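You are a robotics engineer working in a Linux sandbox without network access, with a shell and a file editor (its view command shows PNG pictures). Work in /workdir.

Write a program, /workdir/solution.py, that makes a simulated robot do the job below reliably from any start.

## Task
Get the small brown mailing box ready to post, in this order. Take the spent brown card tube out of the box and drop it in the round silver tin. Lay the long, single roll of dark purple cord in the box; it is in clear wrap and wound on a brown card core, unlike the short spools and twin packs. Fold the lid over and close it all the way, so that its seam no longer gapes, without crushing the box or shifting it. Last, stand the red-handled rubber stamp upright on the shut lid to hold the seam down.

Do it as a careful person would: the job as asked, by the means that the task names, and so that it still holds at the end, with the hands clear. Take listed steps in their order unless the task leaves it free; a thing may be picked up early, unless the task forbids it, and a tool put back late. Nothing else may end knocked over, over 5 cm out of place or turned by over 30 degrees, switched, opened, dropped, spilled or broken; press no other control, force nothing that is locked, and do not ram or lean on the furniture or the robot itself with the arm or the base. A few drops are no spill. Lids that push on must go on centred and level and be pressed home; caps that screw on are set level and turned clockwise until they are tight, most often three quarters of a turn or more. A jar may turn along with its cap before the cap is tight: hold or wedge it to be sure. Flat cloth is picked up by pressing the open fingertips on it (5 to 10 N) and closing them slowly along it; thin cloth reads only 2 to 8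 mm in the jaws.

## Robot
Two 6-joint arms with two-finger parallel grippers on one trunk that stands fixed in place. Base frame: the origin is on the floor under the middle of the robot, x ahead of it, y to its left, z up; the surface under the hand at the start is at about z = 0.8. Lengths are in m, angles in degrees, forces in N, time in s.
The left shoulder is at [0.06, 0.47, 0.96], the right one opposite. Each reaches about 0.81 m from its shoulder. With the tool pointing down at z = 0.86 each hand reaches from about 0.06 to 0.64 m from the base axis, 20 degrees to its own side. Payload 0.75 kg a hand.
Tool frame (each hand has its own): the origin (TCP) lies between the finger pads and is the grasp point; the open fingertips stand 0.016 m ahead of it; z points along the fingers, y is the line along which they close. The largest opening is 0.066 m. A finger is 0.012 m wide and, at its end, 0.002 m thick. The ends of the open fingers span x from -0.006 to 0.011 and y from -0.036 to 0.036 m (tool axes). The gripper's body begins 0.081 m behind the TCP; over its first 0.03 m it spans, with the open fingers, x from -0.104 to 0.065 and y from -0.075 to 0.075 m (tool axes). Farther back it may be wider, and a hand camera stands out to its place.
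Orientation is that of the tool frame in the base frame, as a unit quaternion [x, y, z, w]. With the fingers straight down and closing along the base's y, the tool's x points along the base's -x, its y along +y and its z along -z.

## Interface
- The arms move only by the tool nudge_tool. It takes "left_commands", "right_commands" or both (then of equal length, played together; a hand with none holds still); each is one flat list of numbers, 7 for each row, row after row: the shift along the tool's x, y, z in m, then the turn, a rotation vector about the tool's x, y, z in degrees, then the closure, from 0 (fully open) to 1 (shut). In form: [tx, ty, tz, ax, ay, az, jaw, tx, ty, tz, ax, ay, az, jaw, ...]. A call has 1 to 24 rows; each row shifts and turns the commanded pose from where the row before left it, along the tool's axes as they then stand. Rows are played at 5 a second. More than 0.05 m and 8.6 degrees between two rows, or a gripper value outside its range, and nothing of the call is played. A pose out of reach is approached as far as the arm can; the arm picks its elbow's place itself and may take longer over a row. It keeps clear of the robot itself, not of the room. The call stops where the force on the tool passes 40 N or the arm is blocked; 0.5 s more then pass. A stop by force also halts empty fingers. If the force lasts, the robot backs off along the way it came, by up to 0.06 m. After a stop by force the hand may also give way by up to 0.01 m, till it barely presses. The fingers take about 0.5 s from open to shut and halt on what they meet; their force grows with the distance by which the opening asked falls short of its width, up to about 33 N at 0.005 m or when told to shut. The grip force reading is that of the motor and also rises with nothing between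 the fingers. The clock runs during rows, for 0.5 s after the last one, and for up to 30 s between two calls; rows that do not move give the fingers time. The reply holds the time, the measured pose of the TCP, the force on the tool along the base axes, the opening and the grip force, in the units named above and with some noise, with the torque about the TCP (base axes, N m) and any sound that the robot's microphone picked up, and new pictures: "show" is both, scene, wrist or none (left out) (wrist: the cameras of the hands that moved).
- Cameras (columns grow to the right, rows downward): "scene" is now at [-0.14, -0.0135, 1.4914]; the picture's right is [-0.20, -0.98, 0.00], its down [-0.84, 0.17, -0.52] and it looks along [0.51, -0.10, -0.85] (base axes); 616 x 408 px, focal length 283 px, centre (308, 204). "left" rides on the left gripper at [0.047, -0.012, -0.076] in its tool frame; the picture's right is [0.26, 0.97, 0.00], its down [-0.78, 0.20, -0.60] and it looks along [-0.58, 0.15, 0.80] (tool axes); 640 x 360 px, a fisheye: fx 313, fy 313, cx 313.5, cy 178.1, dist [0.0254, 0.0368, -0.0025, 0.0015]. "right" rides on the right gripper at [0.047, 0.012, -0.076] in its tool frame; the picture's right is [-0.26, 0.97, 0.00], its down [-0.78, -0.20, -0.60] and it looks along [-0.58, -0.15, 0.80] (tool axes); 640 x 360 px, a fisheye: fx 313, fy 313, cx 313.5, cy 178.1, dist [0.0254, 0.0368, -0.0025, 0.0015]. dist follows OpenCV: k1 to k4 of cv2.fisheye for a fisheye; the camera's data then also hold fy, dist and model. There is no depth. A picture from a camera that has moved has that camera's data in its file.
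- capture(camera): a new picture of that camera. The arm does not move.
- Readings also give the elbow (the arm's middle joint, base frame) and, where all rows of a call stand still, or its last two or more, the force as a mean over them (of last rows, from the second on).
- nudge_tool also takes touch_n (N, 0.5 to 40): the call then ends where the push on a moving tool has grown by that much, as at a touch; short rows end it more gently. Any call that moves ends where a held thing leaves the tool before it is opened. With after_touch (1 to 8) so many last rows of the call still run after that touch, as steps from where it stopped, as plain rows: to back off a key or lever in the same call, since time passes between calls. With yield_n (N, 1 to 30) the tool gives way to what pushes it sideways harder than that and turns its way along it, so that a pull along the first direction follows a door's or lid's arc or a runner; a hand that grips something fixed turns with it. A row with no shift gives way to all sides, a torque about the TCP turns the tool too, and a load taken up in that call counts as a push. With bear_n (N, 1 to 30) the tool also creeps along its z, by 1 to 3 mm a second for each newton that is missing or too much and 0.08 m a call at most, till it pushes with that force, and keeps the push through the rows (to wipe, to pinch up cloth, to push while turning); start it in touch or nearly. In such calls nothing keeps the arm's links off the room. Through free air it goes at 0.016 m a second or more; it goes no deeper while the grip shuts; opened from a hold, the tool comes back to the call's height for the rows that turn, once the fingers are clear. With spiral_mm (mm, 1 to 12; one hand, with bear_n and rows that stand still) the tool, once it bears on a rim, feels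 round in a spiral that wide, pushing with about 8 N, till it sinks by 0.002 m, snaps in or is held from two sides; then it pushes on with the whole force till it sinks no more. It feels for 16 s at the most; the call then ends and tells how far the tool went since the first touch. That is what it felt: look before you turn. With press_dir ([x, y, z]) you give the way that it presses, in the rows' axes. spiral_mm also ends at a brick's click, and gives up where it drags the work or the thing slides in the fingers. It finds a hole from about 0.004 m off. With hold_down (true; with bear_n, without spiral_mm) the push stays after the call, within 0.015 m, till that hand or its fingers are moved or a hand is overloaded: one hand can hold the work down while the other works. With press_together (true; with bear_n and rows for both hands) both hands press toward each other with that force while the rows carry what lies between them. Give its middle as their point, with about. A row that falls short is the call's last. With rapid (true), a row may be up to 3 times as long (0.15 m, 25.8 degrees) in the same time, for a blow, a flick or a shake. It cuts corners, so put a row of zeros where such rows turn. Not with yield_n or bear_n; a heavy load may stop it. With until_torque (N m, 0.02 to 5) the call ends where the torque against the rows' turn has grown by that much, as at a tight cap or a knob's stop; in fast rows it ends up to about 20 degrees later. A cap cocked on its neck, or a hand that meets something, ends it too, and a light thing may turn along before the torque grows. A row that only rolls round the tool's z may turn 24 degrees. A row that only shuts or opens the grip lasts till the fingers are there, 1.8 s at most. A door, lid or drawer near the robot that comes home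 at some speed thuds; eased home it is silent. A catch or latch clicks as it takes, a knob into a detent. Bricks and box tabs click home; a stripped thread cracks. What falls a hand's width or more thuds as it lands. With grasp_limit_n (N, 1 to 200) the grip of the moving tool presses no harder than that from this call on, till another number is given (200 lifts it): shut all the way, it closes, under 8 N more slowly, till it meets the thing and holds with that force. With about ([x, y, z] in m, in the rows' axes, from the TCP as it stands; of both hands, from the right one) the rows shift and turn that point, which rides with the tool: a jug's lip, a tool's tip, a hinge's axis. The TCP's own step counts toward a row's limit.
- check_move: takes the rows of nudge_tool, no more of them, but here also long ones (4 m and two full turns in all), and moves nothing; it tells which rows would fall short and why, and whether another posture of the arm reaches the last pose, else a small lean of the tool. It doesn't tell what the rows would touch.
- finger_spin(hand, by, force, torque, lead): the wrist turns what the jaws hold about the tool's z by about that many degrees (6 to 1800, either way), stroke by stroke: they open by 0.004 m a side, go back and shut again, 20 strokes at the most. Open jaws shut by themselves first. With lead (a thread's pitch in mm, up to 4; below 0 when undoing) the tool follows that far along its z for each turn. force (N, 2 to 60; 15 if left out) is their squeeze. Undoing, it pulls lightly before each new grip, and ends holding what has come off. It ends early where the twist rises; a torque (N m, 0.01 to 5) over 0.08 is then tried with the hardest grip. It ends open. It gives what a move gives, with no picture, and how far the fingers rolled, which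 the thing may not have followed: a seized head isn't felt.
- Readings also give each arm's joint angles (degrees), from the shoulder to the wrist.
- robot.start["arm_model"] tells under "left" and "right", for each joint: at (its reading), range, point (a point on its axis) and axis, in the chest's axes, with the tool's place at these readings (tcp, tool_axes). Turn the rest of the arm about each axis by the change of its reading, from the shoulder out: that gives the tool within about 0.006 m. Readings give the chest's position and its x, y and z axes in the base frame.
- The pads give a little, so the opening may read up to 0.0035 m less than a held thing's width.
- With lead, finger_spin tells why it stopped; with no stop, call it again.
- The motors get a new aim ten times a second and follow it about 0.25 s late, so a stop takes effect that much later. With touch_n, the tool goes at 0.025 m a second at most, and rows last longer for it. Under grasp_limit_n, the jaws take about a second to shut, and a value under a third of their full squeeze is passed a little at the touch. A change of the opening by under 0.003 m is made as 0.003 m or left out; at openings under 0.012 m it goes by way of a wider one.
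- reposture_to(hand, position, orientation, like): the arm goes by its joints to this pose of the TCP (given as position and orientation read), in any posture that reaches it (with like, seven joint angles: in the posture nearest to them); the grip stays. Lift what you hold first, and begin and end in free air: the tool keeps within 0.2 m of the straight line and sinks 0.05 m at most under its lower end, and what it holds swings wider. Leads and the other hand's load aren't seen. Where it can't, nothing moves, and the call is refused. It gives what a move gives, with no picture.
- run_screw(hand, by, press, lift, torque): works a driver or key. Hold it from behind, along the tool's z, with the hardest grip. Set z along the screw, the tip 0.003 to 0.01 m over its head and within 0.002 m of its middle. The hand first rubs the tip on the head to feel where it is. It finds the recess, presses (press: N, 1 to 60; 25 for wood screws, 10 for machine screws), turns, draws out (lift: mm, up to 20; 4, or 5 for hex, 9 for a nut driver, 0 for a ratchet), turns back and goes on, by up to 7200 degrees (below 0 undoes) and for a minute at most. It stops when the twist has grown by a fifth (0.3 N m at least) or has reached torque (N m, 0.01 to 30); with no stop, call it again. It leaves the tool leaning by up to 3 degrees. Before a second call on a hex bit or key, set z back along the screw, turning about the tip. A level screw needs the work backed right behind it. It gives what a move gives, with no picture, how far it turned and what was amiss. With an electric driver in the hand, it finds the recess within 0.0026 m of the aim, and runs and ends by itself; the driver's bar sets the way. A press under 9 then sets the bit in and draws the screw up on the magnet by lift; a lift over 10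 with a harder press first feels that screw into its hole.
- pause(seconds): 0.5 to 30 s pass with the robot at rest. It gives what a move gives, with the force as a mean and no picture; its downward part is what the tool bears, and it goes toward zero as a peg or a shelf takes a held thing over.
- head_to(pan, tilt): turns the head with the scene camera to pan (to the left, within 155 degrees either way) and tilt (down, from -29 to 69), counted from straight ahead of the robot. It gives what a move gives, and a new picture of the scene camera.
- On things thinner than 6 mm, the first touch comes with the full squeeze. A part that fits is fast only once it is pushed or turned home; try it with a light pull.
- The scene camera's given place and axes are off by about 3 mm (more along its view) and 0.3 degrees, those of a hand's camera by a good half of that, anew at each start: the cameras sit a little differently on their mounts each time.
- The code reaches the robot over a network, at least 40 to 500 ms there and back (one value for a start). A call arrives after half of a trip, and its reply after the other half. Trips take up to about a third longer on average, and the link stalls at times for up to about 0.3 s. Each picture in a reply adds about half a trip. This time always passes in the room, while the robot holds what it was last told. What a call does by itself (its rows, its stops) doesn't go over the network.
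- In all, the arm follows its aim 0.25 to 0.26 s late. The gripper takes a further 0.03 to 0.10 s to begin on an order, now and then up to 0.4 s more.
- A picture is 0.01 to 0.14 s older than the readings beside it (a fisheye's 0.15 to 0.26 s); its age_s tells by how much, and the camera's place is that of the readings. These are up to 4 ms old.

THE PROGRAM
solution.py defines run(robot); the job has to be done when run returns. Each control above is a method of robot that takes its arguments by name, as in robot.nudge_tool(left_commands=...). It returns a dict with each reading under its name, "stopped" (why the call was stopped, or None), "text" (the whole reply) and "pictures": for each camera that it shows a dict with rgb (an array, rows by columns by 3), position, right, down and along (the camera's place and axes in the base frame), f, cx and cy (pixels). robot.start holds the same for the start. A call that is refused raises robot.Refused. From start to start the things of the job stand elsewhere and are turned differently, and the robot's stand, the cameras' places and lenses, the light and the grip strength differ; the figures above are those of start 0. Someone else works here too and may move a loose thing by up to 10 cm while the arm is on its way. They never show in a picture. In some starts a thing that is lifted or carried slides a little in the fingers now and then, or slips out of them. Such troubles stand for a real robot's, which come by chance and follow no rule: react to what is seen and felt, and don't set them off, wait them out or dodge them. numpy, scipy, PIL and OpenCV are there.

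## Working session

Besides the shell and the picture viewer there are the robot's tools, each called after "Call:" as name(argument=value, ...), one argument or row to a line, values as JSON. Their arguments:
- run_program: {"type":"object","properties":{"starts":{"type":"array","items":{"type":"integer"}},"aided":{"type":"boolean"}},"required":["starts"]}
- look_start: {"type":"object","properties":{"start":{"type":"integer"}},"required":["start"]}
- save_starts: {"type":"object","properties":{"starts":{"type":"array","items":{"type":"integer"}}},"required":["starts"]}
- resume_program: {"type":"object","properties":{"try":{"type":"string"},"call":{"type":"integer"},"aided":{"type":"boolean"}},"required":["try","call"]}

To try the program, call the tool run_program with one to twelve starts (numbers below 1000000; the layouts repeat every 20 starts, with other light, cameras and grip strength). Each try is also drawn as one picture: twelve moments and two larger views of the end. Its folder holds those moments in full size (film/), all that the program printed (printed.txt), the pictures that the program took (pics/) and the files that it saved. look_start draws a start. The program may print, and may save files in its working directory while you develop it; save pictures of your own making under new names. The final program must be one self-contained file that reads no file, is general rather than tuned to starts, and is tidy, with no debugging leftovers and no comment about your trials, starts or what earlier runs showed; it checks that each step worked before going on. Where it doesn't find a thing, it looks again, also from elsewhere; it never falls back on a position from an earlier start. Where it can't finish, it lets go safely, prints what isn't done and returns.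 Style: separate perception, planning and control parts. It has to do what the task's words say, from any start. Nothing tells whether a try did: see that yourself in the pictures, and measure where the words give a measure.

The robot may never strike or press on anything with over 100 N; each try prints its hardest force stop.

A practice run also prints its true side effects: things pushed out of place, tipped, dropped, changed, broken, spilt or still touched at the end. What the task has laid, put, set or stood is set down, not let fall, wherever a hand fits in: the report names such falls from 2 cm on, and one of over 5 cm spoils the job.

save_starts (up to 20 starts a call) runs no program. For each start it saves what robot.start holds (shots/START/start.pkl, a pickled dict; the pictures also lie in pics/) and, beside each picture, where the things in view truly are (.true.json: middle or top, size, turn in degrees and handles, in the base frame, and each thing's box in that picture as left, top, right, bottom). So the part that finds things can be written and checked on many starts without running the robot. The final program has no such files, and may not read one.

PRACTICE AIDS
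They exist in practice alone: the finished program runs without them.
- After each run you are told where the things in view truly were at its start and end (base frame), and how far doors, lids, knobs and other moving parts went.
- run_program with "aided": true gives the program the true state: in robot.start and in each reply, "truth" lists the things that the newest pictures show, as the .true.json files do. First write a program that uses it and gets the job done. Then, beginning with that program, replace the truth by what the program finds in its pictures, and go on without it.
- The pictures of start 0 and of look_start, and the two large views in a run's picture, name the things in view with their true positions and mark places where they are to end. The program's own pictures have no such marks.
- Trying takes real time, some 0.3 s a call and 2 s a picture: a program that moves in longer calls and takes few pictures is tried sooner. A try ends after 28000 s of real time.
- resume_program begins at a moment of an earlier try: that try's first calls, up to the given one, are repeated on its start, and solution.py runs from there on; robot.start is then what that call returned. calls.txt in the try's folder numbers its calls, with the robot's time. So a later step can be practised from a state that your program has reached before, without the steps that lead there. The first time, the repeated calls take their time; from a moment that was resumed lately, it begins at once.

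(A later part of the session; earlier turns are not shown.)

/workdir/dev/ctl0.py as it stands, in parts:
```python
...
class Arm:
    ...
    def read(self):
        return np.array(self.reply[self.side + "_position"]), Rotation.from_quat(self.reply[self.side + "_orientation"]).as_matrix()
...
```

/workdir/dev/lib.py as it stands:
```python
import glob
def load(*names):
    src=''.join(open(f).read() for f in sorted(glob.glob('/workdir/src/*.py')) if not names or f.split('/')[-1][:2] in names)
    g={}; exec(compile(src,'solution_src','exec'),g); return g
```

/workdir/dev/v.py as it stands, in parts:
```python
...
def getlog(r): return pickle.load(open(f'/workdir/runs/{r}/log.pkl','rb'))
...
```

```bash
cd /workdir; cat src/40_plan.py
```

```text
# ======================================================================== planning

HOVER = 0.04          # how far back from a grasp the hand takes its last look
HEADROOM = 0.026      # how far over a rim a load hangs before it is lowered
TIP = np.array([0.003, 0.0, 0.018])
EYE, GAZE = np.array([0.047, 0.0, -0.076]), np.array([-0.434, 0.0, 0.901])
BODY = np.concatenate([edge_points(cuboid((-0.028, 0.028), (-0.075, 0.075), (-0.111, -0.081)), 9),
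                       edge_points(cuboid((-0.104, 0), (-0.028, 0.028), (-0.111, -0.081)), 6),
                       edge_points(cuboid((0.028, 0.065), (-0.034, 0.034), (-0.111, -0.07)), 4),
                       lathe([(0.045, -z) for z in np.arange(0.12, 0.26, 0.02)], 12)])

# The attitudes of the tool that are tried, and what each costs for leaning oddly.
ANGLES = cuboid(range(-180, 180, 15), range(-54, 67, 8), range(-24, 25, 8))
ATTITUDES = np.array([attitude(*angles) for angles in ANGLES])
ODDNESS = abs(ANGLES[:, 1] - 18) / 16 + abs(ANGLES[:, 2]) / 7

# Where a thing is to go: the spot under its middle, the ways that its z may point (None for any),
# the shifts from there at which it may be let go, the rim to pass over, the thing that the spot is in or on,
# and the way out from there for each metre of height.
Goal = namedtuple("Goal", "spot ways shifts rim landmark exit", defaults=(UP,))
Transfer = namedtuple("Transfer", "cost arm grasp release goal")


class Kinematics:
    """An arm as waist, shoulder, elbow and a wrist whose three axes meet."""

    FLANGE = np.array([[0.0, 0.0, 1.0], [0.0, 1.0, 0.0], [-1.0, 0.0, 0.0]])
    LOW, HIGH = np.array([-150, -150, 28, -120, 12, -160]), np.array([150, -14, 150, 120, 118, 160])

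    def __init__(self, start, side):
        model = start["arm_model"][side]
        shoulder, elbow, wrist = np.array(model["point"])[[1, 3, 5]]
        self.shoulder = shoulder + start["chest position"]
        self.upper, self.fore = np.linalg.norm(elbow - shoulder), np.linalg.norm(wrist - elbow)
        self.hand = np.linalg.norm(model["tcp"] - wrist)

    def joints(self, pose):
        """The joint angles for a pose, or for arrays of positions and axes."""
        a, b = self.upper, self.fore
        x, y, z = (pose[0] - self.hand * pose[1][..., 2] - self.shoulder).T
        far = np.sqrt(x * x + y * y + z * z).clip(0.05, a + b - 0.001)
        waist = np.arctan2(y, x)
        rise = np.arctan2(z, np.hypot(x, y)) + np.arccos((a * a + far * far - b * b) / (2 * a * far))
        bend = np.arccos((far * far - a * a - b * b) / (2 * a * b))
        fore = Rotation.from_euler("ZY", np.transpose([waist, bend - rise])).inv().as_matrix()
        wrist = np.moveaxis(fore @ pose[1] @ self.FLANGE.T, (-2, -1), (0, 1))
        return np.degrees([waist, -rise, bend, np.arctan2(wrist[1, 0], -wrist[2, 0]),
                           np.arccos(wrist[0, 0].clip(-1, 1)), np.arctan2(wrist[0, 1], wrist[0, 2])]).T

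    def pose(self, joints):
        upper = turn("ZY", joints[:2])
        fore = upper @ rotation([0, joints[2], 0])
        axes = fore @ turn("XYX", joints[3:]) @ self.FLANGE
        return self.shoulder + self.upper * upper[:, 0] + self.fore * fore[:, 0] + self.hand * axes[:, 2], axes

    def strain(self, *poses):
        """What the worst of the poses costs for a twisted wrist and for joints near the end of their range."""
        joints = np.array([self.joints(pose) for pose in poses])
        room = np.minimum(joints - self.LOW, self.HIGH - joints).min(-1)
        cost = 0.7 * (12 - room).clip(0) + abs(joints[..., 3]) / 40 + abs(joints[..., 5]) / 45
        return np.where(room < 0, np.inf, cost).max(0)

    def lifted(self, pose, heights):
        """The pose raised by each of the heights, as far as the joints' ranges allow."""
        joints = self.joints((pose[0] + np.outer(heights, UP), np.array([pose[1]] * len(heights))))
        joints = joints.clip(np.minimum(self.LOW, joints[0]), np.maximum(self.HIGH, joints[0]))
        return [self.pose(row) for row in joints]

    def sweep(self, start, end, step):
        """Poses on the way that the joints take from start to end, each kept in its range."""
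        first, last = self.joints(start), self.joints(end).clip(self.LOW, self.HIGH)
        count = max(len(between(start, end, step, 500 * step)), int(abs(last - first).max() / (500 * step)))
        return [self.pose(joints) for joints in np.linspace(first, last, count + 1)[1:]]


def hand_points(width, load=None):
    """Points all over the hand and over its load, in the tool frame."""
    blocks = load.blocks() if load else []
    return np.concatenate([*finger_points(width), BODY] + [edge_points(block_corners(block), 5) for block in blocks])


class Room:
    """How far each place over the bench is from the nearest of some blocks, up to FAR."""

    CELL, UNIT, FAR = 0.002, 0.0002, 0.035
    CORNER, LAST = np.array([0.1, -0.64, TABLE - 0.01]), np.array([290, 640, 135])

    def __init__(self, blocks):
        self.gaps = np.full(self.LAST + 1, self.FAR / self.UNIT, np.uint8)
        for block in blocks:
            ((position, axes), low, high), corners = block, block_corners(block)
            span = tuple(map(slice, self.cells(corners.min(0) - self.FAR), self.cells(corners.max(0) + self.FAR) + 1))
            lines = [first + self.CELL * cells for first, cells in zip(self.CORNER - position, np.ogrid[span])]
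            squares = 0
            for axis, least, most in zip(axes.T, low, high):
                along = sum(np.float32(line * share) for line, share in zip(lines, axis) if abs(share) > 1e-4)
                squares = squares + np.maximum(least - along, along - most).clip(0) ** 2
            self.gaps[span] = np.minimum(self.gaps[span], np.sqrt(squares) / self.UNIT)

    def cells(self, points):
        return np.rint((points - self.CORNER) / self.CELL).astype(int).clip(0, self.LAST)

    def clearance(self, pose, points):
        """The least distance of the tool's points from the blocks."""
        return self.gaps[tuple(self.cells(placed(pose, points)).T)].min() * self.UNIT

    def risk(self, poses, points, margin=0.011):
        """What it costs that the tool comes nearer to the blocks than the margin."""
        gap = np.inf
        for pose in poses:
            gap = min(gap, self.clearance(pose, points))
            if gap < 0.001:
                return np.inf
        return 16 * max(0, 1 - gap / margin) ** 1.5


def ranked(costs, surcharge, bound, count=1):
    """The cheapest options under the bound as (total cost, index); the slow surcharge is asked sparingly."""
    best = []
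    for index in np.argsort(costs):
        if costs[index] >= (best[-1][0] if len(best) == count else bound):
            break
        total = costs[index] + surcharge(index)
        if total < bound:
            best = sorted(best + [(total, index)])[:count]
    return best


def route(kinematics, start, goal, points, room, step, margin=0.025):
    """The way to the goal that rises no more than it takes to keep the margin, as far as that can be kept."""
    ends = [(pose[0], room.clearance(pose, points) - 0.003) for pose in (start, goal)]

    def shortfall(pose):
        wanted = min(margin, *(gap + 0.3 * np.linalg.norm(pose[0] - position) for position, gap in ends))
        return max(0, wanted - room.clearance(pose, points))

    way = [start] + kinematics.sweep(start, goal, 0.006)
    if any(map(shortfall, way)):
        lifts = np.arange(0, 0.24, 0.006)
        columns = [kinematics.lifted(pose, lifts) for pose in way]
        costs = np.array([[shortfall(pose) for pose in column] for column in columns]) * 5000 + 25 * lifts + 1
        way = [columns[station][level] for station, level in cheapest_profile(costs)]
    return thinned(way + [goal], step, 7)


def cheapest_profile(costs):
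    """The cells (station, level) of the cheapest walk through all stations that begins and ends on level 0."""
    levels = np.arange(costs.shape[1])
    totals, entries = np.where(levels == 0, 0.0, np.inf), []
    for column in costs:
        sums = np.cumsum(column)
        options = totals[:, None] + abs(sums - sums[:, None]) + column[np.minimum.outer(levels, levels)]
        totals = options.min(0)
        entries.append(options.argmin(0))
    cells, level = [], 0
    for station in reversed(range(len(costs))):
        entry = entries[station][level]
        cells += [(station, passed) for passed in np.linspace(level, entry, abs(entry - level) + 1, dtype=int)]
        level = entry
    return cells[::-1]


def viewpoint(arm, bench, point, tool, distance):
    """A pose, with axes near the given ones, whose camera looks at the point from that far; or None."""
    tools = np.concatenate([[tool], ATTITUDES[(ANGLES[:, 2] == 0) & (ANGLES[:, 1] > -20)]])
    positions = point - tools @ (EYE + distance * GAZE)
    turns = np.degrees(Rotation.from_matrix(tools @ tool.T).magnitude())
    flatness = np.degrees(np.arccos(-(tools @ GAZE)[:, 2]))
    costs = arm.kinematics.strain((positions, tools)) + turns / 10 + (flatness - 46).clip(0) / 4
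    points, room = hand_points(arm.OPEN, arm.load), Room(bench.blocks(type(arm.load)))
    screens = bench[Box].blocks() if Box in bench else []

    def surcharge(index):
        pose = positions[index], tools[index]
        return room.risk([pose], points, 0.03) + 15 * screened(placed(pose, EYE), point[None], screens)[0]

    return next(((positions[index], tools[index]) for _, index in ranked(costs, surcharge, 50)), None)


def heading(tool):
    """The yaw of the tool's attitude."""
    return bearing(-tool[:, 0])


def lowest_tip(tools, width):
    """How far the lower fingertip is above the TCP."""
    return (tools[..., 2, :] @ cuboid((-0.002, 0.007), (-width / 2, width / 2), [0.017]).T).min(-1)


def backed(pose, distance):
    return moved(pose, -distance * pose[1][..., 2])


def in_hand(grasp, thing):
    """The thing in the tool frame, as the closing fingers will centre and turn it."""
    position, axes = chained(inverse(grasp), thing.pose())
    handle = placed((position, axes), thing.handle()) * [1, 0, 1]
    axes = swing(axes[:, 2], unit(axes[:, 2] * [1, 0, 1])) @ axes
    return thing.at(handle - axes @ thing.handle(), axes)


def plan_grasps(arm, bench, room, thing, count):
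    """The cheapest poses in which to close the fingers on the thing, as (cost, pose)."""
    axis, handle = thing.pose()[1][:, 2], placed(thing.pose(), thing.handle())
    tools = turn("Z", [bearing(axis) * (abs(axis[2]) < 0.9)]) @ ATTITUDES
    square = abs(tools[:, :, 1] @ axis) < np.sin(np.radians(thing.SKEW))
    tools, oddness = (np.repeat(values[square], len(thing.GRIPS), 0) for values in (tools, ODDNESS))
    along, beside, short = np.resize(thing.GRIPS, (len(tools), 3)).T[..., None]
    poses = handle + along * axis + beside * tools[:, :, 1] - short * tools[:, :, 2], tools
    costs = (oddness + (250 * abs(along) + 550 * abs(beside) + 250 * short).ravel()
             + arm.kinematics.strain(poses, backed(poses, HOVER), moved(poses, 0.05 * UP)))
    opening = bench.opening(thing)
    costs[poses[0][:, 2] + lowest_tip(tools, opening) < bench.floor(handle, type(thing)) + 0.001] = np.inf
    points, between_tips = hand_points(opening), cuboid((-0.002, 0.007), np.arange(-0.5, 0.5, 0.04) * opening, [0.017])

    def surcharge(index):
        pose = poses[0][index], tools[index]
        if room.clearance(pose, between_tips) < 0.001:
            return np.inf
        return room.risk([pose, backed(pose, HOVER / 2), backed(pose, HOVER), moved(pose, 0.03 * UP)], points)

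    return [(cost, (poses[0][index], tools[index])) for cost, index in ranked(costs, surcharge, 30, count)]


def over_rim(release, load, goal):
    """The pose over the release in which the load hangs clear of the goal's rim."""
    bottom = placed(release, np.concatenate(load.corners()))[:, 2].min()
    return moved(release, goal.exit * (goal.rim + HEADROOM - bottom))


def plan_release(arm, room, load, goal, width, near=None):
    """The cheapest pose, if possible with axes near the given ones, in which to let go of the load."""
    tools, costs = ATTITUDES, ODDNESS
    if near is not None:
        tools = np.concatenate([[near], tools])
        costs = np.r_[0, costs] / 2 + np.degrees(Rotation.from_matrix(tools @ near.T).magnitude()) / 5
    if goal.ways is not None:
        axes = tools @ load.pose()[1][:, 2]
        wanted = goal.ways[(axes @ goal.ways.T).argmax(1)]
        close = (axes * wanted).sum(1) > np.cos(np.radians(10))
        tools, costs = (swing(axes, wanted) @ tools)[close], costs[close]
    bottoms = np.minimum((tools[:, 2] @ np.concatenate(load.corners()).T).min(1), lowest_tip(tools, width) - 0.001)
    outline = tools[:, :2] @ np.concatenate([block_corners(block) for block in load.blocks()]).T
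    positions = goal.spot - np.c_[(outline.min(2) + outline.max(2)) / 2, bottoms]
    positions = np.concatenate([positions + shift for shift in goal.shifts])
    tools = np.concatenate([tools] * len(goal.shifts))
    rise = goal.exit * (goal.rim + HEADROOM - goal.spot[2])
    costs = (np.concatenate([costs + shift @ shift / 0.012 ** 2 for shift in goal.shifts])
             + arm.kinematics.strain((positions, tools), (positions + rise, tools)))
    points = hand_points(width + load.SLACK)

    def surcharge(index):
        return room.risk([(positions[index] + rise * share, tools[index]) for share in (0, 0.3, 0.6, 1)], points)

    return next(((cost, (positions[index], tools[index])) for cost, index in ranked(costs, surcharge, 30)),
                (np.inf, None))


def plan_holds(arms, bench, room, thing):
    """The cheapest grasps of all arms, as (cost, arm, pose)."""
    holds = [(cost, arm, grasp) for arm in arms for cost, grasp in plan_grasps(arm, bench, room, thing, 60)]
    return sorted(holds, key=lambda hold: hold[0])


def plan_transfer(holds, room, thing, goal):
    """The cheapest way to take the thing to the goal by one of the holds."""
    best = Transfer(np.inf, None, None, None, goal)
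    for cost, arm, grasp in holds:
        if cost < best.cost:
            extra, release = plan_release(arm, room, in_hand(grasp, thing), goal, thing.WIDTH)
            if cost + extra < best.cost:
                best = Transfer(cost + extra, arm, grasp, release, goal)
    return best


def free_spots(bench, kind, near):
    """A few bare spots on the bench, apart from each other, the nearest to a point first."""
    spots = np.insert(grid(0.3, 0.02) + [0.3, near[1]], 2, TABLE, axis=1)
    taken = np.concatenate([edge_points(corners, 8) for thing in bench.others(kind) for corners in thing.corners()])
    chosen = []
    for spot in sorted(spots[abs(spots[:, 0] - 0.34) < 0.09], key=lambda spot: np.linalg.norm(spot - near)):
        if (all(np.linalg.norm(spot - other) > 0.09 for other in chosen)
                and np.linalg.norm((taken - spot)[:, :2], axis=1).min() > 0.07):
            chosen.append(spot)
    return chosen[:4]


def on_bench(spot, ways):
    return Goal(spot, ways, np.zeros((1, 3)), TABLE, None)


def plan_lift(arms, bench, thing, goal):
    """The transfer that only lifts a thing that lies at its goal, so that it can be set down again."""
    holds = plan_holds(arms, bench, Room(bench.blocks(type(thing))), thing)
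    cost, arm, grasp = holds[0] if holds else (np.inf, None, None)
    return Transfer(cost, arm, grasp, grasp, goal)


def plan_move(arms, bench, thing, goal):
    """The transfer to the goal or, if that is awkward, to a stop on the bench from which it is easier."""
    room = Room(bench.blocks(type(thing)))
    holds = plan_holds(arms, bench, room, thing)
    best = plan_transfer(holds, room, thing, goal)
    bound = best.cost - 6
    for spot in free_spots(bench, type(thing), thing.middle()):
        for height, axes in thing.stops():
            if holds and bound > max(12, holds[0][0] + 2):
                first = plan_transfer(holds, room, thing, on_bench(spot, axes[None, :, 2]))
                if first.cost < bound:
                    stopped = thing.at(spot + height * UP, axes)
                    onward = plan_transfer(plan_holds(arms, bench, room, stopped), room, stopped, goal)
                    if onward.cost < bound:
                        best, bound = first, max(first.cost, onward.cost)
    return best


def likely_pushes(bench, thing):
    """Spots behind the thing, each with the shift of a fingertip that takes it into the open; the best first."""
    balls, pushes = thing.balls(), []
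    handy = bench[Box].middle()[0] + 0.02 if bench[Box].inset(balls).min() > 0 else 0.36
    tightest = min(bench.wall_gaps(balls).min(), thing.BALL) - 0.003

    def openness(points):
        gaps = bench.wall_gaps(points).clip(0, 0.035) - 0.1 * abs(points[..., 0] - handy)
        return np.mean(gaps.mean(-1) + gaps.max(-1))

    for way in lathe([(1, 0)], 24):
        tips = balls.mean(0) - np.outer(np.arange(0.004, 0.08, 0.001), way)
        spans = np.linalg.norm((balls - tips[:, None])[..., :2], axis=2) - thing.BALL
        tips[:, 2] = balls[spans.argmin(1), 2] + 0.4 * thing.BALL
        last = np.argmax((spans.min(1) > 0.02) | (bench.wall_gaps(tips) < 0.0025))
        leeway = spans[last].min()
        stages = balls + np.multiply.outer([0.008, 0.018, 0.028], way)[:, None]
        if bench.wall_gaps(stages).min() > tightest:
            gain = openness(stages) - openness(balls)
            pushes.append((gain * max(leeway + 0.005, 0.0001), tips[last], way * (leeway + 0.028)))
    return [push[1:] for push in sorted(pushes, key=lambda push: -push[0])[:6]]


def plan_nudge(arms, bench, thing):
    """An arm, the pose in which its shut fingertips stand behind the thing, and their shift; or None."""
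    room, points, options = Room(bench.blocks(type(thing))), hand_points(0), []
    points = points[points[:, 2] < 0.005]
    for rank, (tip, shift) in enumerate(likely_pushes(bench, thing)):
        poses = tip - ATTITUDES @ TIP, ATTITUDES

        def surcharge(index):
            pose = poses[0][index] + 0.003 * unit(shift), ATTITUDES[index]      # the fingers may brush the wall
            return room.risk([pose, backed(pose, HOVER / 2), backed(pose, HOVER), moved(pose, shift)], points)

        for arm in arms:
            costs = (3 * rank + ODDNESS / 2 + 3 * abs(ATTITUDES[:, :, 0] @ unit(shift))
                     + arm.kinematics.strain(poses, backed(poses, HOVER)))
            options += [(cost, (arm, (poses[0][index], ATTITUDES[index]), shift))
                        for cost, index in ranked(costs, surcharge, 40)]
    return min(options, key=lambda option: option[0], default=(0, None))[1]


def plan_fold(arms, bench):
    """An arm, and the poses in which its shut fingertips push the lid over and ease it home."""
    box = bench[Box]
    angles = np.r_[np.arange(box.angle + 20, 12, -5), np.arange(10, -1, -0.6)]
    radii = np.interp(angles, (0, 90), (0.0855, 0.088))      # the fingertip rolls on the lid
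    tips = np.array([placed(box.opened(angle).lid(), [radius, 0, 0.001]) for angle, radius in zip(angles, radii)])
    level = ANGLES[:, 2] == 0
    tools, points = ATTITUDES[level], hand_points(0)
    points = points[points[:, 2] < -0.035]
    stages = [(tip, Room(bench.blocks(Box) + box.opened(min(angle, box.angle)).blocks()))
              for tip, angle in zip(tips[::3], angles[::3])]

    def surcharge(index):
        tool = tools[index]
        return max(room.risk([(tip - tool @ TIP, tool)], points, 0.015) for tip, room in stages)

    options = []
    for arm in arms:
        costs = ODDNESS[level] + arm.kinematics.strain(*((tip - tools @ TIP, tools) for tip, _ in stages))
        options += [(cost, arm, tools[index]) for cost, index in ranked(costs, surcharge, 30)]
    if not options:
        return None, []
    _, arm, tool = min(options, key=lambda option: option[0])
    return arm, [(tip - tool @ TIP, tool) for tip in tips]
```

```bash
cd /workdir; cat src/50_control.py src/60_job.py
```

```text
# ======================================================================== control


class Slipped(Exception):
    """The load has left the fingers."""


class Arm:
    """One arm, moved by the true pose of its tool; load is what it holds, in the tool frame.

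    Each joint has to be led by its PLAY in the way that it moves; sag is what it falls short by
    beyond that, and offsets are what the pictures show its reading to be off by.
    """

    PLAY = np.array([0.15, 0.4, 0.48, 0.22, 0.25, 0.2])
    OPEN = 0.066

    def __init__(self, robot, side):
        self.robot, self.side, self.reply = robot, side, robot.start
        self.load, self.taken_at = None, 0.0      # and the opening at which the fingers met it
        self.kinematics = Kinematics(robot.start, side)
        self.offsets, self.sag, self.way = np.zeros(6), np.zeros(6), np.zeros(6)
        self.aim = self.kinematics.joints(self.reading())
        self.jaw = float(np.clip(1 - self.width() / self.OPEN, 0, 1))
        self.home = np.array([0.22, np.copysign(0.45, self.kinematics.shoulder[1]), 1.05]), attitude(0)

    def width(self):
        return self.reply[f"{self.side}_width"]

    def reading(self):
        return (np.array(self.reply[f"{self.side}_position"]),
                Rotation.from_quat(self.reply[f"{self.side}_orientation"]).as_matrix())

    def joints(self):
        return self.kinematics.joints(self.reading()) + self.offsets

    def pose(self):
        return self.kinematics.pose(self.joints())

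    def placed_load(self):
        """The load in the base frame."""
        return self.load.at(*chained(self.pose(), self.load.pose()))

    def holds(self, thing):
        return thing.WIDTHS[0] < self.width() < thing.WIDTHS[1]

    def twisted(self):
        """Whether a roll that was taken lying flat has turned in the fingers, so that its pose is unknown."""
        return isinstance(self.load, Roll) and self.load.flat and self.width() < self.taken_at - 0.0025

    def lead(self, pose):
        """How far the aim has to be ahead of the joints; the shoulder's load and friction grow with the reach."""
        reach = np.linalg.norm((backed(pose, self.kinematics.hand)[0] - self.kinematics.shoulder)[:2])
        return self.sag + self.PLAY * self.way + np.eye(6)[1] * (0.9 - reach * (3.2 - 1.6 * self.way[1]))

    def play(self, rows, **options):
        """Play one call; returns whether it ran to its end."""
        commands = {f"{self.side}_commands": np.ravel([[*row, self.jaw] for row in rows]).astype(float).tolist()}
        width = self.width()
        self.reply = self.robot.nudge_tool(**commands, **{"show": "none", **options})
        stopped = self.reply["stopped"]
        if stopped or "bear_n" in options:      # the robot has shifted the aim itself
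            self.aim, self.sag = self.kinematics.joints(self.reading()), np.zeros(6)
        if "bear_n" in options and not stopped:
            self.way = np.clip((self.kinematics.joints(moved(self.pose(), -0.005 * UP)) - self.joints()) / 0.15, -1, 1)
            self.aim = self.aim + self.lead(self.pose())
        if self.load and (stopped or self.width() < width - 0.001):      # the load may still be sliding
            self.reply = self.robot.pause(seconds=1.0)
        if self.load and not self.holds(self.load):
            raise Slipped
        return not stopped

    def wait(self, rows=1, **options):
        return self.play(np.zeros((rows, 6)), **options)

    def follow(self, poses, free=True):
        """Go through the poses, a row each; returns whether nothing stopped it.

        At the end of a move through free air the arm learns its sag.
        """
        joints, aim, rows = self.joints(), self.kinematics.pose(self.aim), []
        for pose in poses:
            goal = self.kinematics.joints(pose)
            self.way = np.clip(self.way + (goal - joints) / 0.15, -1, 1)
            joints, self.aim = goal, goal - self.offsets + self.lead(pose)
            for position, axes in between(aim, self.kinematics.pose(self.aim), 0.049, 8.4):
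                rows.append([*(position - aim[0]) @ aim[1], *rotation_vector(aim[1].T @ axes)])
                aim = position, axes
        if not all(self.play(rows[first:first + 24]) for first in range(0, len(rows), 24)):
            return False
        if free:
            self.sag = np.clip(self.sag + 0.7 * (joints - self.joints()), -2, 2)
        return True

    def go(self, pose, step=0.008, free=True):
        return self.follow(between(self.pose(), pose, step, 4), free)

    def distance(self, pose):
        return np.linalg.norm(self.pose()[0] - pose[0])

    def settle(self, pose, tolerance=0.002):
        """Go to the pose, and make up for what the soft joints fall short by; give up if something is in the way."""
        sag = self.sag
        for _ in range(3):
            if self.distance(pose) < tolerance:
                break
            if not self.go(pose, 0.006) or self.distance(pose) > 0.009:
                self.sag = sag
                return False
        return True

    def feel_floor(self, floor):
        """Sink till a fingertip touches the floor, and correct the offsets by that; returns whether it did."""
        def gap():
            return self.pose()[0][2] + lowest_tip(self.pose()[1], self.width()) - floor

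        self.bear_down(gap() + 0.012, 3)
        if gap() > 0.011:
            return False
        self.offsets = self.offsets + self.kinematics.joints(moved(self.pose(), -gap() * UP)) - self.joints()
        return True

    def rise(self, height, way=UP):
        return self.follow(self.kinematics.sweep(self.pose(), moved(self.pose(), height * way), 0.008))

    def bear_down(self, depth, force):
        """Sink by feel, by the depth and a little more at most, and press with the force."""
        self.wait(min(int(depth / 0.0032) + 4, 24), bear_n=force, press_dir=(-self.pose()[1][2]).tolist())

    def push(self, shift):
        """Move slowly by the shift, with a fingertip against something."""
        self.go(moved(self.pose(), shift), 0.003, free=False)

    def grip(self, width, force=15.0):
        jaw = float(np.clip(1 - width / self.OPEN, 0, 1))
        if jaw != self.jaw:
            self.jaw = jaw
            self.wait(2, grasp_limit_n=force)

    def span(self):
        """How wide the load may be between the fingers once it rests."""
        return max(self.width(), self.load.WIDTH)

    def let_go(self):
        width, self.load = self.span() + self.load.SLACK, None
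        self.grip(width)

    def look(self, spread):
        """The view of the hand's camera, in which the joints' offsets may be off by the spread."""
        self.wait(show="wrist")
        picture = self.reply["pictures"][self.side]
        view = HandView(picture, self.kinematics, self.reading(), self.offsets, self.width())
        view.spread = spread
        return view


# ======================================================================== the job

# How far the joints' offsets may be off: before any look, after one elsewhere, and after one close by.
UNKNOWN = np.array([1.2, 1.2, 1.5, 2.0, 2.0, 3.0])
ROUGH = np.array([0.4, 0.4, 0.4, 1.0, 1.0, 1.0])
FINE = np.array([0.15, 0.15, 0.15, 0.3, 0.3, 0.3])
SEEN = 0.5            # the least rating of a sighting that is believed
SHUT = 2.2            # the most that the lid's angle may measure when it is shut
DANGLING = TABLE + 0.14      # at this height of the hand, a load clears the walls however it hangs


class Unfinished(Exception):
    """The job can't go on."""


def in_tin(bench):
    spot = np.r_[bench[Tin].state[:2], TABLE + Tin.FLOOR]
    return Goal(spot, None, np.outer([0.005, 0.011, 0.017, 0.035], UP), TABLE + Tin.HEIGHT, Tin)


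def in_box(bench):
    """The hand goes in and out at a slant, to get under the flap of the open lid."""
    position, (ahead, across, _) = bench[Box].pose()[0], bench[Box].pose()[1].T
    return Goal(position + (Box.FLOOR + 0.002) * UP, np.outer([1, -1], across),
                np.outer(np.arange(-0.012, 0.007, 0.002), ahead), TABLE + Box.HEIGHT, Box, UP + 0.3 * ahead)


def on_lid(bench):
    spot = placed(bench[Box].opened(0).lid(), [0.069, 0, 0.001])
    return Goal(spot, UP[None], np.zeros((1, 3)), spot[2], Box)


def arrived(bench, thing, goal):
    """Whether the thing rests, pointing as it should, in or on the goal's landmark."""
    corners, axis = np.concatenate(thing.corners()), thing.pose()[1][:, 2]
    if goal.rim > goal.spot[2]:
        return bench[goal.landmark].inset(corners).min() > -0.006 and corners[:, 2].max() < goal.rim + 0.003
    return np.linalg.norm((thing.middle() - goal.spot)[:2]) < 0.02 and (goal.ways @ axis).max() > 0.98


class Job:
    def __init__(self, robot):
        self.robot, self.bench, self.calibrations = robot, Bench(), {}
        self.arms = [Arm(robot, side) for side in ("left", "right")]
        self.steps = [("drop the card tube in the tin", lambda: self.deliver(Tube, in_tin)),
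                      ("lay the roll of cord in the box", lambda: self.deliver(Roll, in_box)),
                      ("close the lid", self.shut_lid),
                      ("stand the stamp on the lid", lambda: self.deliver(Stamp, on_lid))]

    # ---------------------------------------------------------------- getting about

    def travel(self, arm, goal):
        """Go round the things to the pose. The roll goes in short legs, and no further once it is twisted."""
        for other in self.arms:
            if other is not arm and goal is not arm.home:
                self.park(other)
        points, room = hand_points(arm.width(), arm.load), Room(self.bench.blocks(type(arm.load)) + Bench.STOCK)
        for _ in range(3):
            way = route(arm.kinematics, arm.pose(), goal, points, room, 0.015 if arm.load else 0.03)
            leg = 4 if isinstance(arm.load, Roll) else len(way)
            if all(arm.twisted() or arm.follow(way[first:first + leg]) for first in range(0, len(way), leg)):
                return
        raise Unfinished(f"the {arm.side} arm is blocked")

    def park(self, arm):
        if arm.distance(arm.home) > 0.06:
            self.travel(arm, arm.home)

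    def nearest_arm(self, point):
        """The arm that holds something or else the one nearest to the point, and easy axes for its tool there."""
        arm = min(self.arms, key=lambda arm: (not arm.load, np.linalg.norm(point - arm.kinematics.shoulder)))
        return arm, attitude(bearing(point - arm.kinematics.shoulder), 15)

    # ---------------------------------------------------------------- looking

    def look_at(self, arm, point, tool, distance, spread):
        pose = viewpoint(arm, self.bench, point, tool, distance)
        if pose:
            self.travel(arm, pose)
            if not arm.load:
                arm.grip(arm.OPEN)
        return self.look(arm, spread)

    def look(self, arm, spread):
        """The hand's view; it also shows where the hand's load is now."""
        view = arm.look(spread)
        if arm.load:
            sighting = find_in_hand(view, arm.load)
            if sighting.rating > 0.35:
                arm.load = sighting.thing
            self.bench[type(arm.load)] = arm.placed_load()
        return view

    def overview(self, pan=0, tilt=52):
        return View(self.robot.head_to(pan=pan, tilt=tilt)["pictures"]["scene"])

    def further_views(self, near, small):
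        """Views from the head, unless the thing is small, and from the hands over all of the bench."""
        for pan, tilt in () if small else ((0, 52), (25, 42), (-25, 42)):
            for arm in self.arms:
                self.park(arm)
            yield self.overview(pan, tilt)
        spots = [near, *cuboid((0.28, 0.44), np.arange(-0.4, 0.41, 0.16), [TABLE + 0.02])]
        for spot in sorted(spots, key=lambda spot: np.linalg.norm(spot - near)):
            arm, tool = self.nearest_arm(spot)
            if not arm.load:
                yield self.look_at(arm, spot, attitude(heading(tool), -10), 0.28, FINE)

    def search(self, kind):
        """Put the thing on the bench wherever it seems to be, and yield each time, till no view is left."""
        near = self.bench[kind].middle() if kind in self.bench else np.r_[WORK_AREA.mean(0), TABLE]
        for view in self.further_views(near, kind is Tube):
            sighting = find(view, self.bench, kind, near, 1.0)
            if sighting.rating > SEEN:
                self.bench[kind] = sighting.thing
                yield
        raise Unfinished(f"the {kind.NAME} is nowhere to be seen")

    def survey(self):
        for arm in self.arms:
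            self.park(arm)
        view, middle = self.overview(), np.r_[WORK_AREA.mean(0), TABLE]
        for kind in (Box, Tin, Stamp, Roll):
            sighting = find(view, self.bench, kind, middle, 1.0)
            if sighting.rating > SEEN:
                self.bench[kind] = sighting.thing
            else:
                next(self.search(kind))
        self.bench[Tube] = Tube(placed(self.bench[Box].pose(), UP * (Box.FLOOR + Tube.LENGTH / 2)))

    def has_moved(self, kind):
        """Whether the head's camera finds the box or the tin in a new place; if so, the bench is updated."""
        before = self.bench[kind]
        sighting = find(self.overview(), self.bench, kind, before.middle(), 0.03)
        if sighting.rating < SEEN:
            next(self.search(kind))
        elif np.linalg.norm(sighting.thing.corners()[0] - before.corners()[0], axis=1).max() > 0.006:
            self.bench[kind] = before.at(*sighting.thing.pose())
        return self.bench[kind] is not before

    def calibrate(self, arm):
        """Look at the box from the hand and from the head, which gives the arm's offsets and the lid's angle."""
        hints = self.search(Box)
        for _ in range(6):
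            point, across = self.bench[Box].middle() + 0.015 * UP, self.bench[Box].pose()[1][:, 1] * -arm.home[0][1]
            view = self.look_at(arm, point, attitude(bearing(across), 20), 0.28, UNKNOWN)
            if self.has_moved(Box) and np.linalg.norm((self.bench[Box].middle() - point)[:2]) > 0.02:
                continue
            sighting = align(view, self.bench, Box, 0.03, (-8, -4, 0, 4, 8))
            if sighting.rating > SEEN:
                self.bench[Box] = self.bench[Box].opened(sighting.thing.angle)
                arm.offsets = self.calibrations[arm] = sighting.error
                return
            next(hints)
        raise Unfinished("the mailing box can't be made out")

    def still_there(self, arm, view, kind, tolerance):
        """Whether the hand's view shows the thing about where it was; if so, it corrects the arm's offsets."""
        sighting = align(view, self.bench, kind, 0.015)
        there = sighting.rating > SEEN and np.linalg.norm(view.tool(sighting.error)[0] - view.tool()[0]) < tolerance
        if there:
            arm.offsets = view.error = sighting.error
        return there

    def in_place(self, arm, view, kind):
        """Whether the box or the tin is where it was, as the hand's view or else the head shows it."""
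        return self.still_there(arm, view, kind, 0.012) or not self.has_moved(kind)

    def inspect(self, arm, kind, tool):
        """Find a portable thing from close by."""
        hints = self.search(kind)
        while True:
            if arm not in self.calibrations:
                self.calibrate(arm)
            arm.offsets = self.calibrations[arm]
            point = self.bench[kind].middle()
            holder = self.bench.holder(point)
            target = (point + self.bench[holder or kind].middle()) / 2
            view = self.look_at(arm, target, attitude(heading(tool), kind.LEAN), 0.23 if holder is Box else 0.19, ROUGH)
            if holder:
                self.in_place(arm, view, holder)
            view.spread = FINE / 3
            sighting = find(view, self.bench, kind, point, 0.13)
            if sighting.rating > SEEN:
                self.bench[kind] = read_label(view, sighting.thing) if kind is Roll else sighting.thing
                return
            next(hints)
            arm, tool = self.nearest_arm(self.bench[kind].middle())

    # ---------------------------------------------------------------- handling

    def hover(self, arm, kind, pose, opening, tolerance):
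        """Go short of the pose and look at the thing from there; returns whether it is still in its place."""
        if arm not in self.calibrations:
            self.calibrate(arm)
        arm.offsets = self.calibrations[arm]
        arm.grip(opening)
        self.travel(arm, backed(pose, HOVER))
        arm.settle(backed(pose, HOVER), 0.004)
        return self.still_there(arm, self.look(arm, ROUGH), kind, tolerance)

    def pick(self, arm, kind, grasp, misses):
        """Take the thing; returns whether the fingers got it. After two misses it needn't show in the last look."""
        thing = self.bench[kind]
        if not self.hover(arm, kind, grasp, self.bench.opening(thing), 0.008 + 0.003 * misses) and misses < 2:
            return False
        if self.close_in(arm, grasp, thing):
            arm.grip(0, thing.SQUEEZE)
            if arm.holds(thing):
                arm.load, arm.taken_at = in_hand(arm.pose(), thing), arm.width()
                arm.rise(0.025)
                arm.offsets = self.calibrations[arm]
                return True
            arm.grip(self.bench.opening(thing))
        arm.go(backed(grasp, HOVER))
        return False

    def nudge(self, kind):
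        """Push the thing into the open with a fingertip; returns whether a hand could get there."""
        plan = plan_nudge(self.arms, self.bench, self.bench[kind])
        if not plan:
            return False
        arm, pose, shift = plan
        self.hover(arm, kind, pose, 0, 0.01)
        if arm.settle(backed(pose, 0.022)) and arm.go(moved(pose, 0.008 * UP), 0.004, free=False):
            arm.bear_down(0.002, 2)
            arm.push(shift + max(pose[0][2] - arm.pose()[0][2], 0) * UP)
        arm.rise(HOVER, -pose[1][:, 2])
        self.bench[kind] = self.bench[kind].at(*moved(self.bench[kind].pose(), shift / 2))
        return True

    def tip_over(self, arm):
        """Set the roll down in the open, and brush the fin of its wrap down with the tip of an open finger."""
        if not self.put_aside(arm):
            return
        arm.grip(arm.OPEN)
        room, points, tool = Room(self.bench.blocks(Roll) + Bench.STOCK), hand_points(arm.OPEN), arm.pose()[1]
        start = np.r_[arm.pose()[0][:2], TABLE + 2.3 * Roll.RADIUS - lowest_tip(tool, arm.OPEN)], tool
        stroke = max(np.outer([0.08, -0.08], unit(tool[:, 1] * [1, 1, 0])),
                     key=lambda stroke: room.clearance(moved(start, stroke), points) - 0.01 * stroke[0])
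        if room.clearance(moved(start, stroke), points) > 0.005 and arm.settle(start):
            arm.push(stroke)
        arm.rise(HOVER)
        self.bench[Roll] = self.bench[Roll].at(*moved(self.bench[Roll].pose(), stroke / 2))

    def close_in(self, arm, grasp, thing):
        """Bring the open fingers to the grasp; where that is low over the floor, they go down to touch it."""
        if not arm.settle(backed(grasp, HOVER / 2 + 0.005)):
            return False
        floor = float(self.bench.floor(thing.middle(), type(thing)))
        low = grasp[0][2] + lowest_tip(grasp[1], arm.width()) < floor + 0.012
        if low and (floor == TABLE or isinstance(thing, Roll)):
            return arm.go(moved(grasp, 0.008 * UP)) and arm.feel_floor(floor)
        return arm.settle(grasp)

    def put(self, arm, goal_on, tool):
        """Set the load down at the goal and let go of it; returns whether that could be done."""
        kind = type(arm.load)
        for _ in range(5):
            goal, room = goal_on(self.bench), Room(self.bench.blocks(kind))
            _, release = plan_release(arm, room, arm.load, goal, arm.span(), tool)
            if not release:
                return False
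            if kind is Roll:
                self.turn_load(arm, room, release[1])
            self.travel(arm, over_rim(release, arm.load, goal))
            if arm.twisted():
                return False
            view, tool = self.look(arm, ROUGH), release[1]
            if goal.landmark and not self.in_place(arm, view, goal.landmark):
                continue
            _, release = plan_release(arm, room, arm.load, goal, arm.span(), tool)
            if release and degrees_between(tool, release[1]) < 12 and self.lower(arm, release, goal):
                self.leave(arm, goal.rim - goal.spot[2] + 0.04, goal.exit)
                return True
        return False

    def leave(self, arm, height, way):
        """Let go of the load, and take the hand away from it."""
        self.bench[type(arm.load)] = arm.placed_load()
        arm.let_go()
        arm.rise(height, way)

    def set_down(self, arm):
        """Set the load down on whatever is right under it."""
        point = arm.placed_load().middle()
        for depth in np.arange(point[2] - self.bench.floor(point, type(arm.load)), 0, -0.06):
            arm.bear_down(depth, 3)
        self.leave(arm, HOVER, -arm.pose()[1][:, 2])

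    def turn_load(self, arm, room, tool):
        """Turn a long load on the spot if there is room, so that it passes over the box's wall end on."""
        turned = arm.pose()[0], tool
        if (degrees_between(arm.pose()[1], tool) > 30 and arm.kinematics.strain(turned) < 12
                and not room.risk([turned], hand_points(arm.width(), arm.load), 0.015)):
            self.travel(arm, turned)

    def lower(self, arm, release, goal):
        """Bring the load down to the release; if it meets something on the way, go back up."""
        hover = over_rim(release, arm.load, goal)
        done = arm.settle(hover, 0.005) and arm.settle(moved(hover, -0.012 * goal.exit))
        if goal.rim > goal.spot[2]:
            done = done and arm.go(release, 0.005, free=False)
        elif done:
            arm.bear_down(arm.pose()[0][2] - release[0][2] + 0.008, 3)
        if done and (arm.pose()[0][2] - release[0][2] < 0.015 or not goal.landmark):
            return True
        arm.go(hover)
        return False

    def put_aside(self, arm):
        """Set the load down on a bare spot of the bench; returns False if that had to be done by feel alone."""
        thing = arm.placed_load()
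        ways = np.array([sign * axes[:, 2] for _, axes in thing.STANCES for sign in (1, -1)])
        tilts = abs(ways[:, 2] - thing.axes[2, 2])
        spots = free_spots(self.bench, type(thing), thing.middle())
        for spot in spots:
            if self.put(arm, lambda bench: on_bench(spot, ways[tilts < tilts.min() + 0.01]), arm.pose()[1]):
                return True
        if spots and self.bench.holder(arm.pose()[0]):
            for spot in (arm.pose()[0], spots[0]):
                arm.go((np.r_[spot[:2], DANGLING], arm.pose()[1]), 0.015)
        self.set_down(arm)
        return False

    def note_slip(self, arm):
        """Expect the load on whatever is under the hand, and take the hand away; returns how far the load fell."""
        kind, point = type(arm.load), arm.placed_load().middle()
        height, axes = kind.STANCES[0]
        self.bench[kind], arm.load = kind(np.r_[point[:2], self.bench.floor(point, kind) + height], axes), None
        arm.rise(0.05)
        return point[2] - self.bench[kind].middle()[2]

    # ---------------------------------------------------------------- the steps

    def deliver(self, kind, goal_on):
        """Bring a thing to its goal, from wherever it is or gets to, till a look shows it set down there."""
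        room = Room(self.bench.blocks(kind))
        holds = plan_holds(self.arms, self.bench, room, self.bench[kind])
        plan = plan_transfer(holds, room, self.bench[kind], goal_on(self.bench))
        arm, tool = (plan.arm, plan.grasp[1]) if plan.arm else self.nearest_arm(self.bench[kind].middle())
        misses, fallen, upside_down = 0, False, False
        for tries in range(16):
            if tries and not arrived(self.bench, self.bench[kind], goal_on(self.bench)):
                for container in (Box, Tin):
                    self.has_moved(container)
            self.inspect(arm, kind, tool)
            thing, goal = self.bench[kind], goal_on(self.bench)
            there = arrived(self.bench, thing, goal)
            if there and (not fallen and (thing.flat or upside_down) or tries > 9):
                return
            plan = (plan_lift if there else plan_move)(self.arms, self.bench, thing, goal)
            if not plan.arm or misses > 2:
                if not self.nudge(kind) and not there:
                    break
                misses, upside_down = 0, False
                continue
            arm, tool = plan.arm, plan.grasp[1]
            try:
                if not self.pick(arm, kind, plan.grasp, misses):
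                    misses += 1
                    continue
                upside_down = not thing.flat and arm.taken_at > Roll.ON_EDGE
                misses, fallen, tool = 0, False, plan.release[1]
                if not (thing.flat or upside_down):
                    self.tip_over(arm)
                elif there:
                    self.set_down(arm)
                elif not self.put(arm, goal_on if plan.goal is goal else lambda bench: plan.goal, tool):
                    self.put_aside(arm)
            except Slipped:
                fallen, upside_down = self.note_slip(arm) > 0.02 and kind is not Tube, False
        raise Unfinished(f"the {kind.NAME} would not get to its place")

    def shut_lid(self):
        """Fold the lid over with a fingertip and press it home, till a look shows it shut."""
        for force in (4, 6, 8):
            arm, stroke = plan_fold(self.arms, self.bench)
            if not arm:
                raise Unfinished("no hand can get at the lid")
            arm.grip(0, 5)
            self.travel(arm, stroke[0])
            if arm.follow(stroke, free=False):
                arm.bear_down(0.006, force)
            self.bench[Box] = self.bench[Box].opened(0)
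            arm.rise(0.04)
            self.calibrate(arm)
            from_head = find(self.overview(), self.bench, Box, self.bench[Box].middle(), 0.01).thing
            if (self.bench[Box].angle + from_head.angle) / 2 < SHUT:
                return
        raise Unfinished("the lid would not shut")

    def do(self):
        self.survey()
        while self.steps:
            self.steps[0][1]()
            self.steps.pop(0)

    def withdraw(self):
        """Leave both hands empty and clear of the things."""
        for arm in self.arms:
            try:
                if arm.load:
                    self.put_aside(arm)
            except Slipped:
                self.note_slip(arm)
            except Unfinished:
                self.set_down(arm)
        for arm in self.arms:
            self.park(arm)


def run(robot):
    job = Job(robot)
    for stage in (job.do, job.withdraw):
        try:
            stage()
        except (Unfinished, Slipped, robot.Refused) as trouble:
            print(f"Stopped: {trouble}.")
    print("Not done: " + "; ".join(name for name, _ in job.steps) + "." if job.steps else "The box is ready to post.")
```

```bash
cd /workdir/dev; cat > n9.py <<'EOF'
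from v import *
import glob,re,os
def h(tr):
    t=np.radians(tr['tilt']); return (tr['foot_top_z'][1]-tr['foot_top_z'][0]-0.108*abs(np.cos(t)))/abs(np.sin(t))
for pre in sys.argv[1:]:
  for d in sorted(glob.glob(f'/workdir/runs/{pre}_start*')):
    r=d.split('/')[-1]
    if not os.path.exists(d+'/log.pkl'): continue
    txt=open(d+'/out.txt').read(); log=getlog(r)
    print('==',r)
    for m in re.finditer(r'^ *(\d+) AIM (\S+) (\w+) (\S+) (\S+)',txt,re.M):
        i=int(m.group(1))
        hs=[]
        for j in range(i-6,i+3):
            if j<len(log):
                x=[x for x in log[j].get('truth',[]) if x['name']=='wrapped purple cone']
                hs.append('%d'%round(h(x[0])*1e3) if x else '-')
        print(i,m.group(2),m.group(3),m.group(4),m.group(5),' '.join(hs))
EOF
python3 n9.py 046; sed -n 1,200p ../src/30_find.py
```

```text
== 046_start194
16 0.0000 True 0.0441 0.0441 33 33 33 33 33 47 46 45 41
29 0.0020 True 0.0433 0.0433 41 41 41 41 41 35 35 33 41
43 0.0040 True 0.0390 0.0328 41 41 41 41 41 49 49 53 41
62 0.0000 True 0.0425 0.0425 41 41 41 41 41 48 48 48 42
77 0.0020 True 0.0437 0.0437 42 42 42 42 42 48 49 47 45
91 0.0040 True 0.0437 0.0437 42 42 42 40 40 39 39 51 51
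== 046_start198
15 0.0040 True 0.0425 0.0433 33 33 33 33 33 33 52 42 42
28 0.0040 True 0.0435 0.0435 42 42 42 42 42 42 42 40 41
41 0.0000 True 0.0408 0.0408 41 41 41 41 41 39 39 41 41
54 0.0020 True 0.0407 0.0407 41 41 41 41 41 39 40 40 41
71 0.0040 True 0.0405 0.0404 41 41 41 41 41 40 40 41 41
84 0.0000 True 0.0407 0.0407 41 41 41 41 41 39 39 41 41
97 0.0020 True 0.0410 0.0409 41 41 41 41 41 39 39 42 41
== 046_start203
15 0.0040 True 0.0444 0.0444 33 33 33 33 33 41 40 39 41
30 0.0000 True 0.0441 0.0441 41 41 41 41 41 42 43 42 41
43 0.0020 True 0.0430 0.0430 41 41 41 41 41 51 51 50 48
56 0.0040 True 0.0423 0.0421 48 48 48 48 48 51 51 49 56
69 0.0000 True 0.0437 0.0437 41 41 41 41 41 48 49 47 47
83 0.0020 True 0.0421 0.0421 41 41 41 41 40 36 35 37 41
== 046_start205
15 0.0000 True 0.0434 0.0440 33 33 33 33 33 48 50 48 48
28 0.0020 True 0.0279 0.0279 48 48 48 48 48 52 52 53 56
41 0.0040 True 0.0403 0.0403 41 41 41 41 41 41 42 41 41
54 0.0000 True 0.0406 0.0406 42 42 42 42 42 55 55 54 54
67 0.0020 True 0.0276 0.0276 54 54 54 54 54 51 52 53 56
84 0.0040 False 0.0288 0.0288 52 52 52 52 52 53 53 53 56
== 046_start216
17 0.0020 True 0.0429 0.0429 33 33 33 33 33 51 50 49 48
42 0.0040 True 0.0423 0.0414 40 40 40 40 40 33 38 38 41
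57 0.0000 True 0.0432 0.0432 41 41 41 41 41 49 49 49 48
71 0.0020 True 0.0378 0.0378 48 48 48 48 48 56 55 57 55
87 0.0040 False 0.0300 0.0300 56 57 56 56 56 53 52 53 56
102 0.0000 True 0.0438 0.0438 41 41 41 41 41 45 45 45 41
== 046_start222
15 0.0000 True 0.0444 0.0444 33 33 33 33 33 43 42 41 41
28 0.0020 True 0.0437 0.0437 41 41 41 41 41 48 48 47 42
43 0.0040 True 0.0414 0.0414 42 42 42 42 42 54 53 54 51
59 0.0000 True 0.0421 0.0323 54 54 33 40 41 52 53 53 42
74 0.0020 True 0.0406 0.0406 42 42 42 42 40 36 36 38 41
107 0.0040 True 0.0419 0.0419 33 33 33 33 40 40 40 37 41
# How sure the sighting is (from 0 to 1), the thing as seen, and the view's error that goes with it.
Sighting = namedtuple("Sighting", "rating thing error")


def likeness(view, thing):
    """How well, from 0 to 1, the thing's hues show within its outline and stay within it."""
    if not thing.HUES:
        return 1.0
    outside = np.ones_like(view.open)
    cv2.fillConvexPoly(outside, view.hull(np.concatenate(thing.corners())), 0)
    gaps = cv2.distanceTransform(outside, cv2.DIST_L2, 3) / view.pixels_per_metre(thing.middle())
    inner, outer = (view.logs[zone & (view.open > 0)] for zone in (gaps < 0.001, (0.003 < gaps) & (gaps < 0.022)))
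    if min(len(inner), len(outer)) < 10:
        return 0.0
    around = np.median(outer[outer.sum(1) >= np.median(outer.sum(1))], axis=0)
    inner, outer = (((logs - around) @ np.transpose(thing.HUES)).min(1).clip(0, 1) for logs in (inner, outer))
    kept, spilt = (inner > 0.75).sum(), (outer > 0.75).sum()
    return np.percentile(inner, 85) * kept / (kept + 2 * spilt + 1)


def likely_poses(view, bench, thing, places, stances):
    """Yield the thing in distinct poses, on the places and in the stances, the best scoring first."""
    eye, axes = view.camera()
    places = places[(unit(places - eye) @ axes[:, 2] > 0.5) & view.sees(view.project(places + 0.015 * UP))]
    size = 0.22 * (eye[2] - TABLE)
    cells = np.unique(np.round(places / [size, size, 0.01]), axis=0, return_inverse=True)[1].ravel()
    rated = []
    for group in (places[cells == cell] for cell in np.unique(cells)):
        middle = group.mean(0)
        step = thing.STEP * view.pixels_per_metre(middle)
        for height, axes in stances:
            trial = thing.at(middle + height * UP, axes)
            shifts = view.project(trial.middle() + group - middle) - view.project(trial.middle())
            scores = Outline(view, trial, 2 * step).scores(view, shifts, 0.7 + 0.8 * step)
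            rated.append((scores.max(), trial.at(group[scores.argmax()] + height * UP, axes)))
    best = []
    for _, trial in sorted(rated, key=lambda rating: -rating[0]):
        if bench.admits(trial) and all(np.linalg.norm(trial.middle() - other.middle()) > 0.015
                                       or abs(trial.axes[:, 2] @ other.axes[:, 2]) < 0.93 for other in best):
            best.append(trial)
            yield trial


def best_sighting(sightings):
    return max(sightings, key=lambda sighting: sighting.rating, default=Sighting(0.0, None, None))


def find(view, bench, kind, centre, reach):
    """Search the view for a thing of that kind up to reach from centre."""
    thing = bench.get(kind) or kind(centre)
    view = view.suited_to(thing, bench.others(kind))
    places = np.insert(grid(reach, kind.STEP) + centre[:2], 2, TABLE, axis=1)
    places = places[(WORK_AREA[0] < places[:, :2]).all(1) & (places[:, :2] < WORK_AREA[1]).all(1)]
    places[:, 2] = bench.floor(places, kind)
    by_walls = places[bench.wall_gaps(places) < 0.035]
    trials = [(trial, perched) for perched, options in enumerate(((places, kind.STANCES), (by_walls, kind.PERCHES)))
              for trial in itertools.islice(likely_poses(view, bench, thing, *options), 7)]
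    settled = kind in bench and not issubclass(kind, Portable)
    if settled:
        trials.append((thing.at(*thing.pose()), False))
    error, sightings = view.error, []
    for trial, perched in trials:
        view.error, trial.spread = error, np.array(kind.SPREAD)
        trial.spread[2:5] += perched * np.array([0.002, 4, 4])
        rating = Fit(view, trial).refine() * likeness(view, trial) * bench.admits(trial)
        rating *= min(1, 0.2 + 1.3 * exposure(view, trial))
        x, y, z = trial.middle()
        away = np.hypot(x - centre[0], y - centre[1])
        surprise = (0.3 * away + settled * min(8 * away, 0.07) + 4 * max(0, x - STOCK_LINE)
                    + 0.05 * abs(trial.axes[2, 2] - thing.axes[2, 2]) + perched * 3 * (z - TABLE - 0.01))
        sightings.append(Sighting(rating - surprise, trial, view.error))
    return best_sighting(sightings)


def align(view, bench, kind, reach, rolls=(0,)):
    """Find the hand's error from a thing that is taken to be in its place.

    The thing may seem to lie up to reach off, and the hand may be rolled by any of rolls.
    """
    view = view.suited_to(bench[kind], bench.others(kind))
    error, sightings = view.error, []
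    for roll in rolls:
        view.error, trial = error, copy.deepcopy(bench[kind])
        trial.spread = np.array([0.001, 0.001, 0, 0, 0, 1, 8])[:len(trial.state)]
        fit = Fit(view, trial)
        view.error = error + np.eye(6)[5] * roll
        fit.slide(reach)
        sightings.append(Sighting(fit.refine(), trial, view.error))
    return best_sighting(sightings)


def read_label(view, roll):
    """The roll, which is known to lie flat if the label makes the top of one end brighter than the other."""
    position, axis = roll.pose()[0], roll.pose()[1][:, 2]
    for end, shift in itertools.product((axis, -axis), (0, 0.005, 0.01)):
        side = unit(np.cross(end, UP))
        roll = roll.at(position, np.c_[np.cross(side, end), side, end])
        pixels = view.project(placed(moved(roll.pose(), shift * end), [Roll.LABEL, Roll.LABEL * [1, 1, -1]]))
        label, cord = view.sample(view.logs, pixels)[..., 1]
        roll.flat = bool(view.sees(pixels).mean() > 0.9 and np.percentile(label, 40) - np.median(cord) > 0.43)
        if roll.flat:
            break
    return roll


def find_in_hand(view, load):
    """Fit the load, whose pose is given in the tool frame, to its hand's view."""
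    view, sightings = view.from_tool().suited_to(load), []
    for pitch, shift in itertools.product(load.PITCHES, (0, -0.015, 0.015)):
        trial = load.at(*chained((np.array([shift, 0, 0]), rotation([0, pitch, 0])), load.pose()))
        trial.spread = np.array([0.008, 0.002, 0.004, 2, 1 + max(load.PITCHES) / 7, 4])
        fit = Fit(view, trial)
        fit.slide(0.006)
        rating = fit.refine() * likeness(view, trial)
        surprise = degrees_between(trial.pose()[1], load.pose()[1]) / 300
        sightings.append(Sighting(rating - surprise - 4 * np.linalg.norm(trial.middle() - load.middle()), trial, None))
    return best_sighting(sightings)
```

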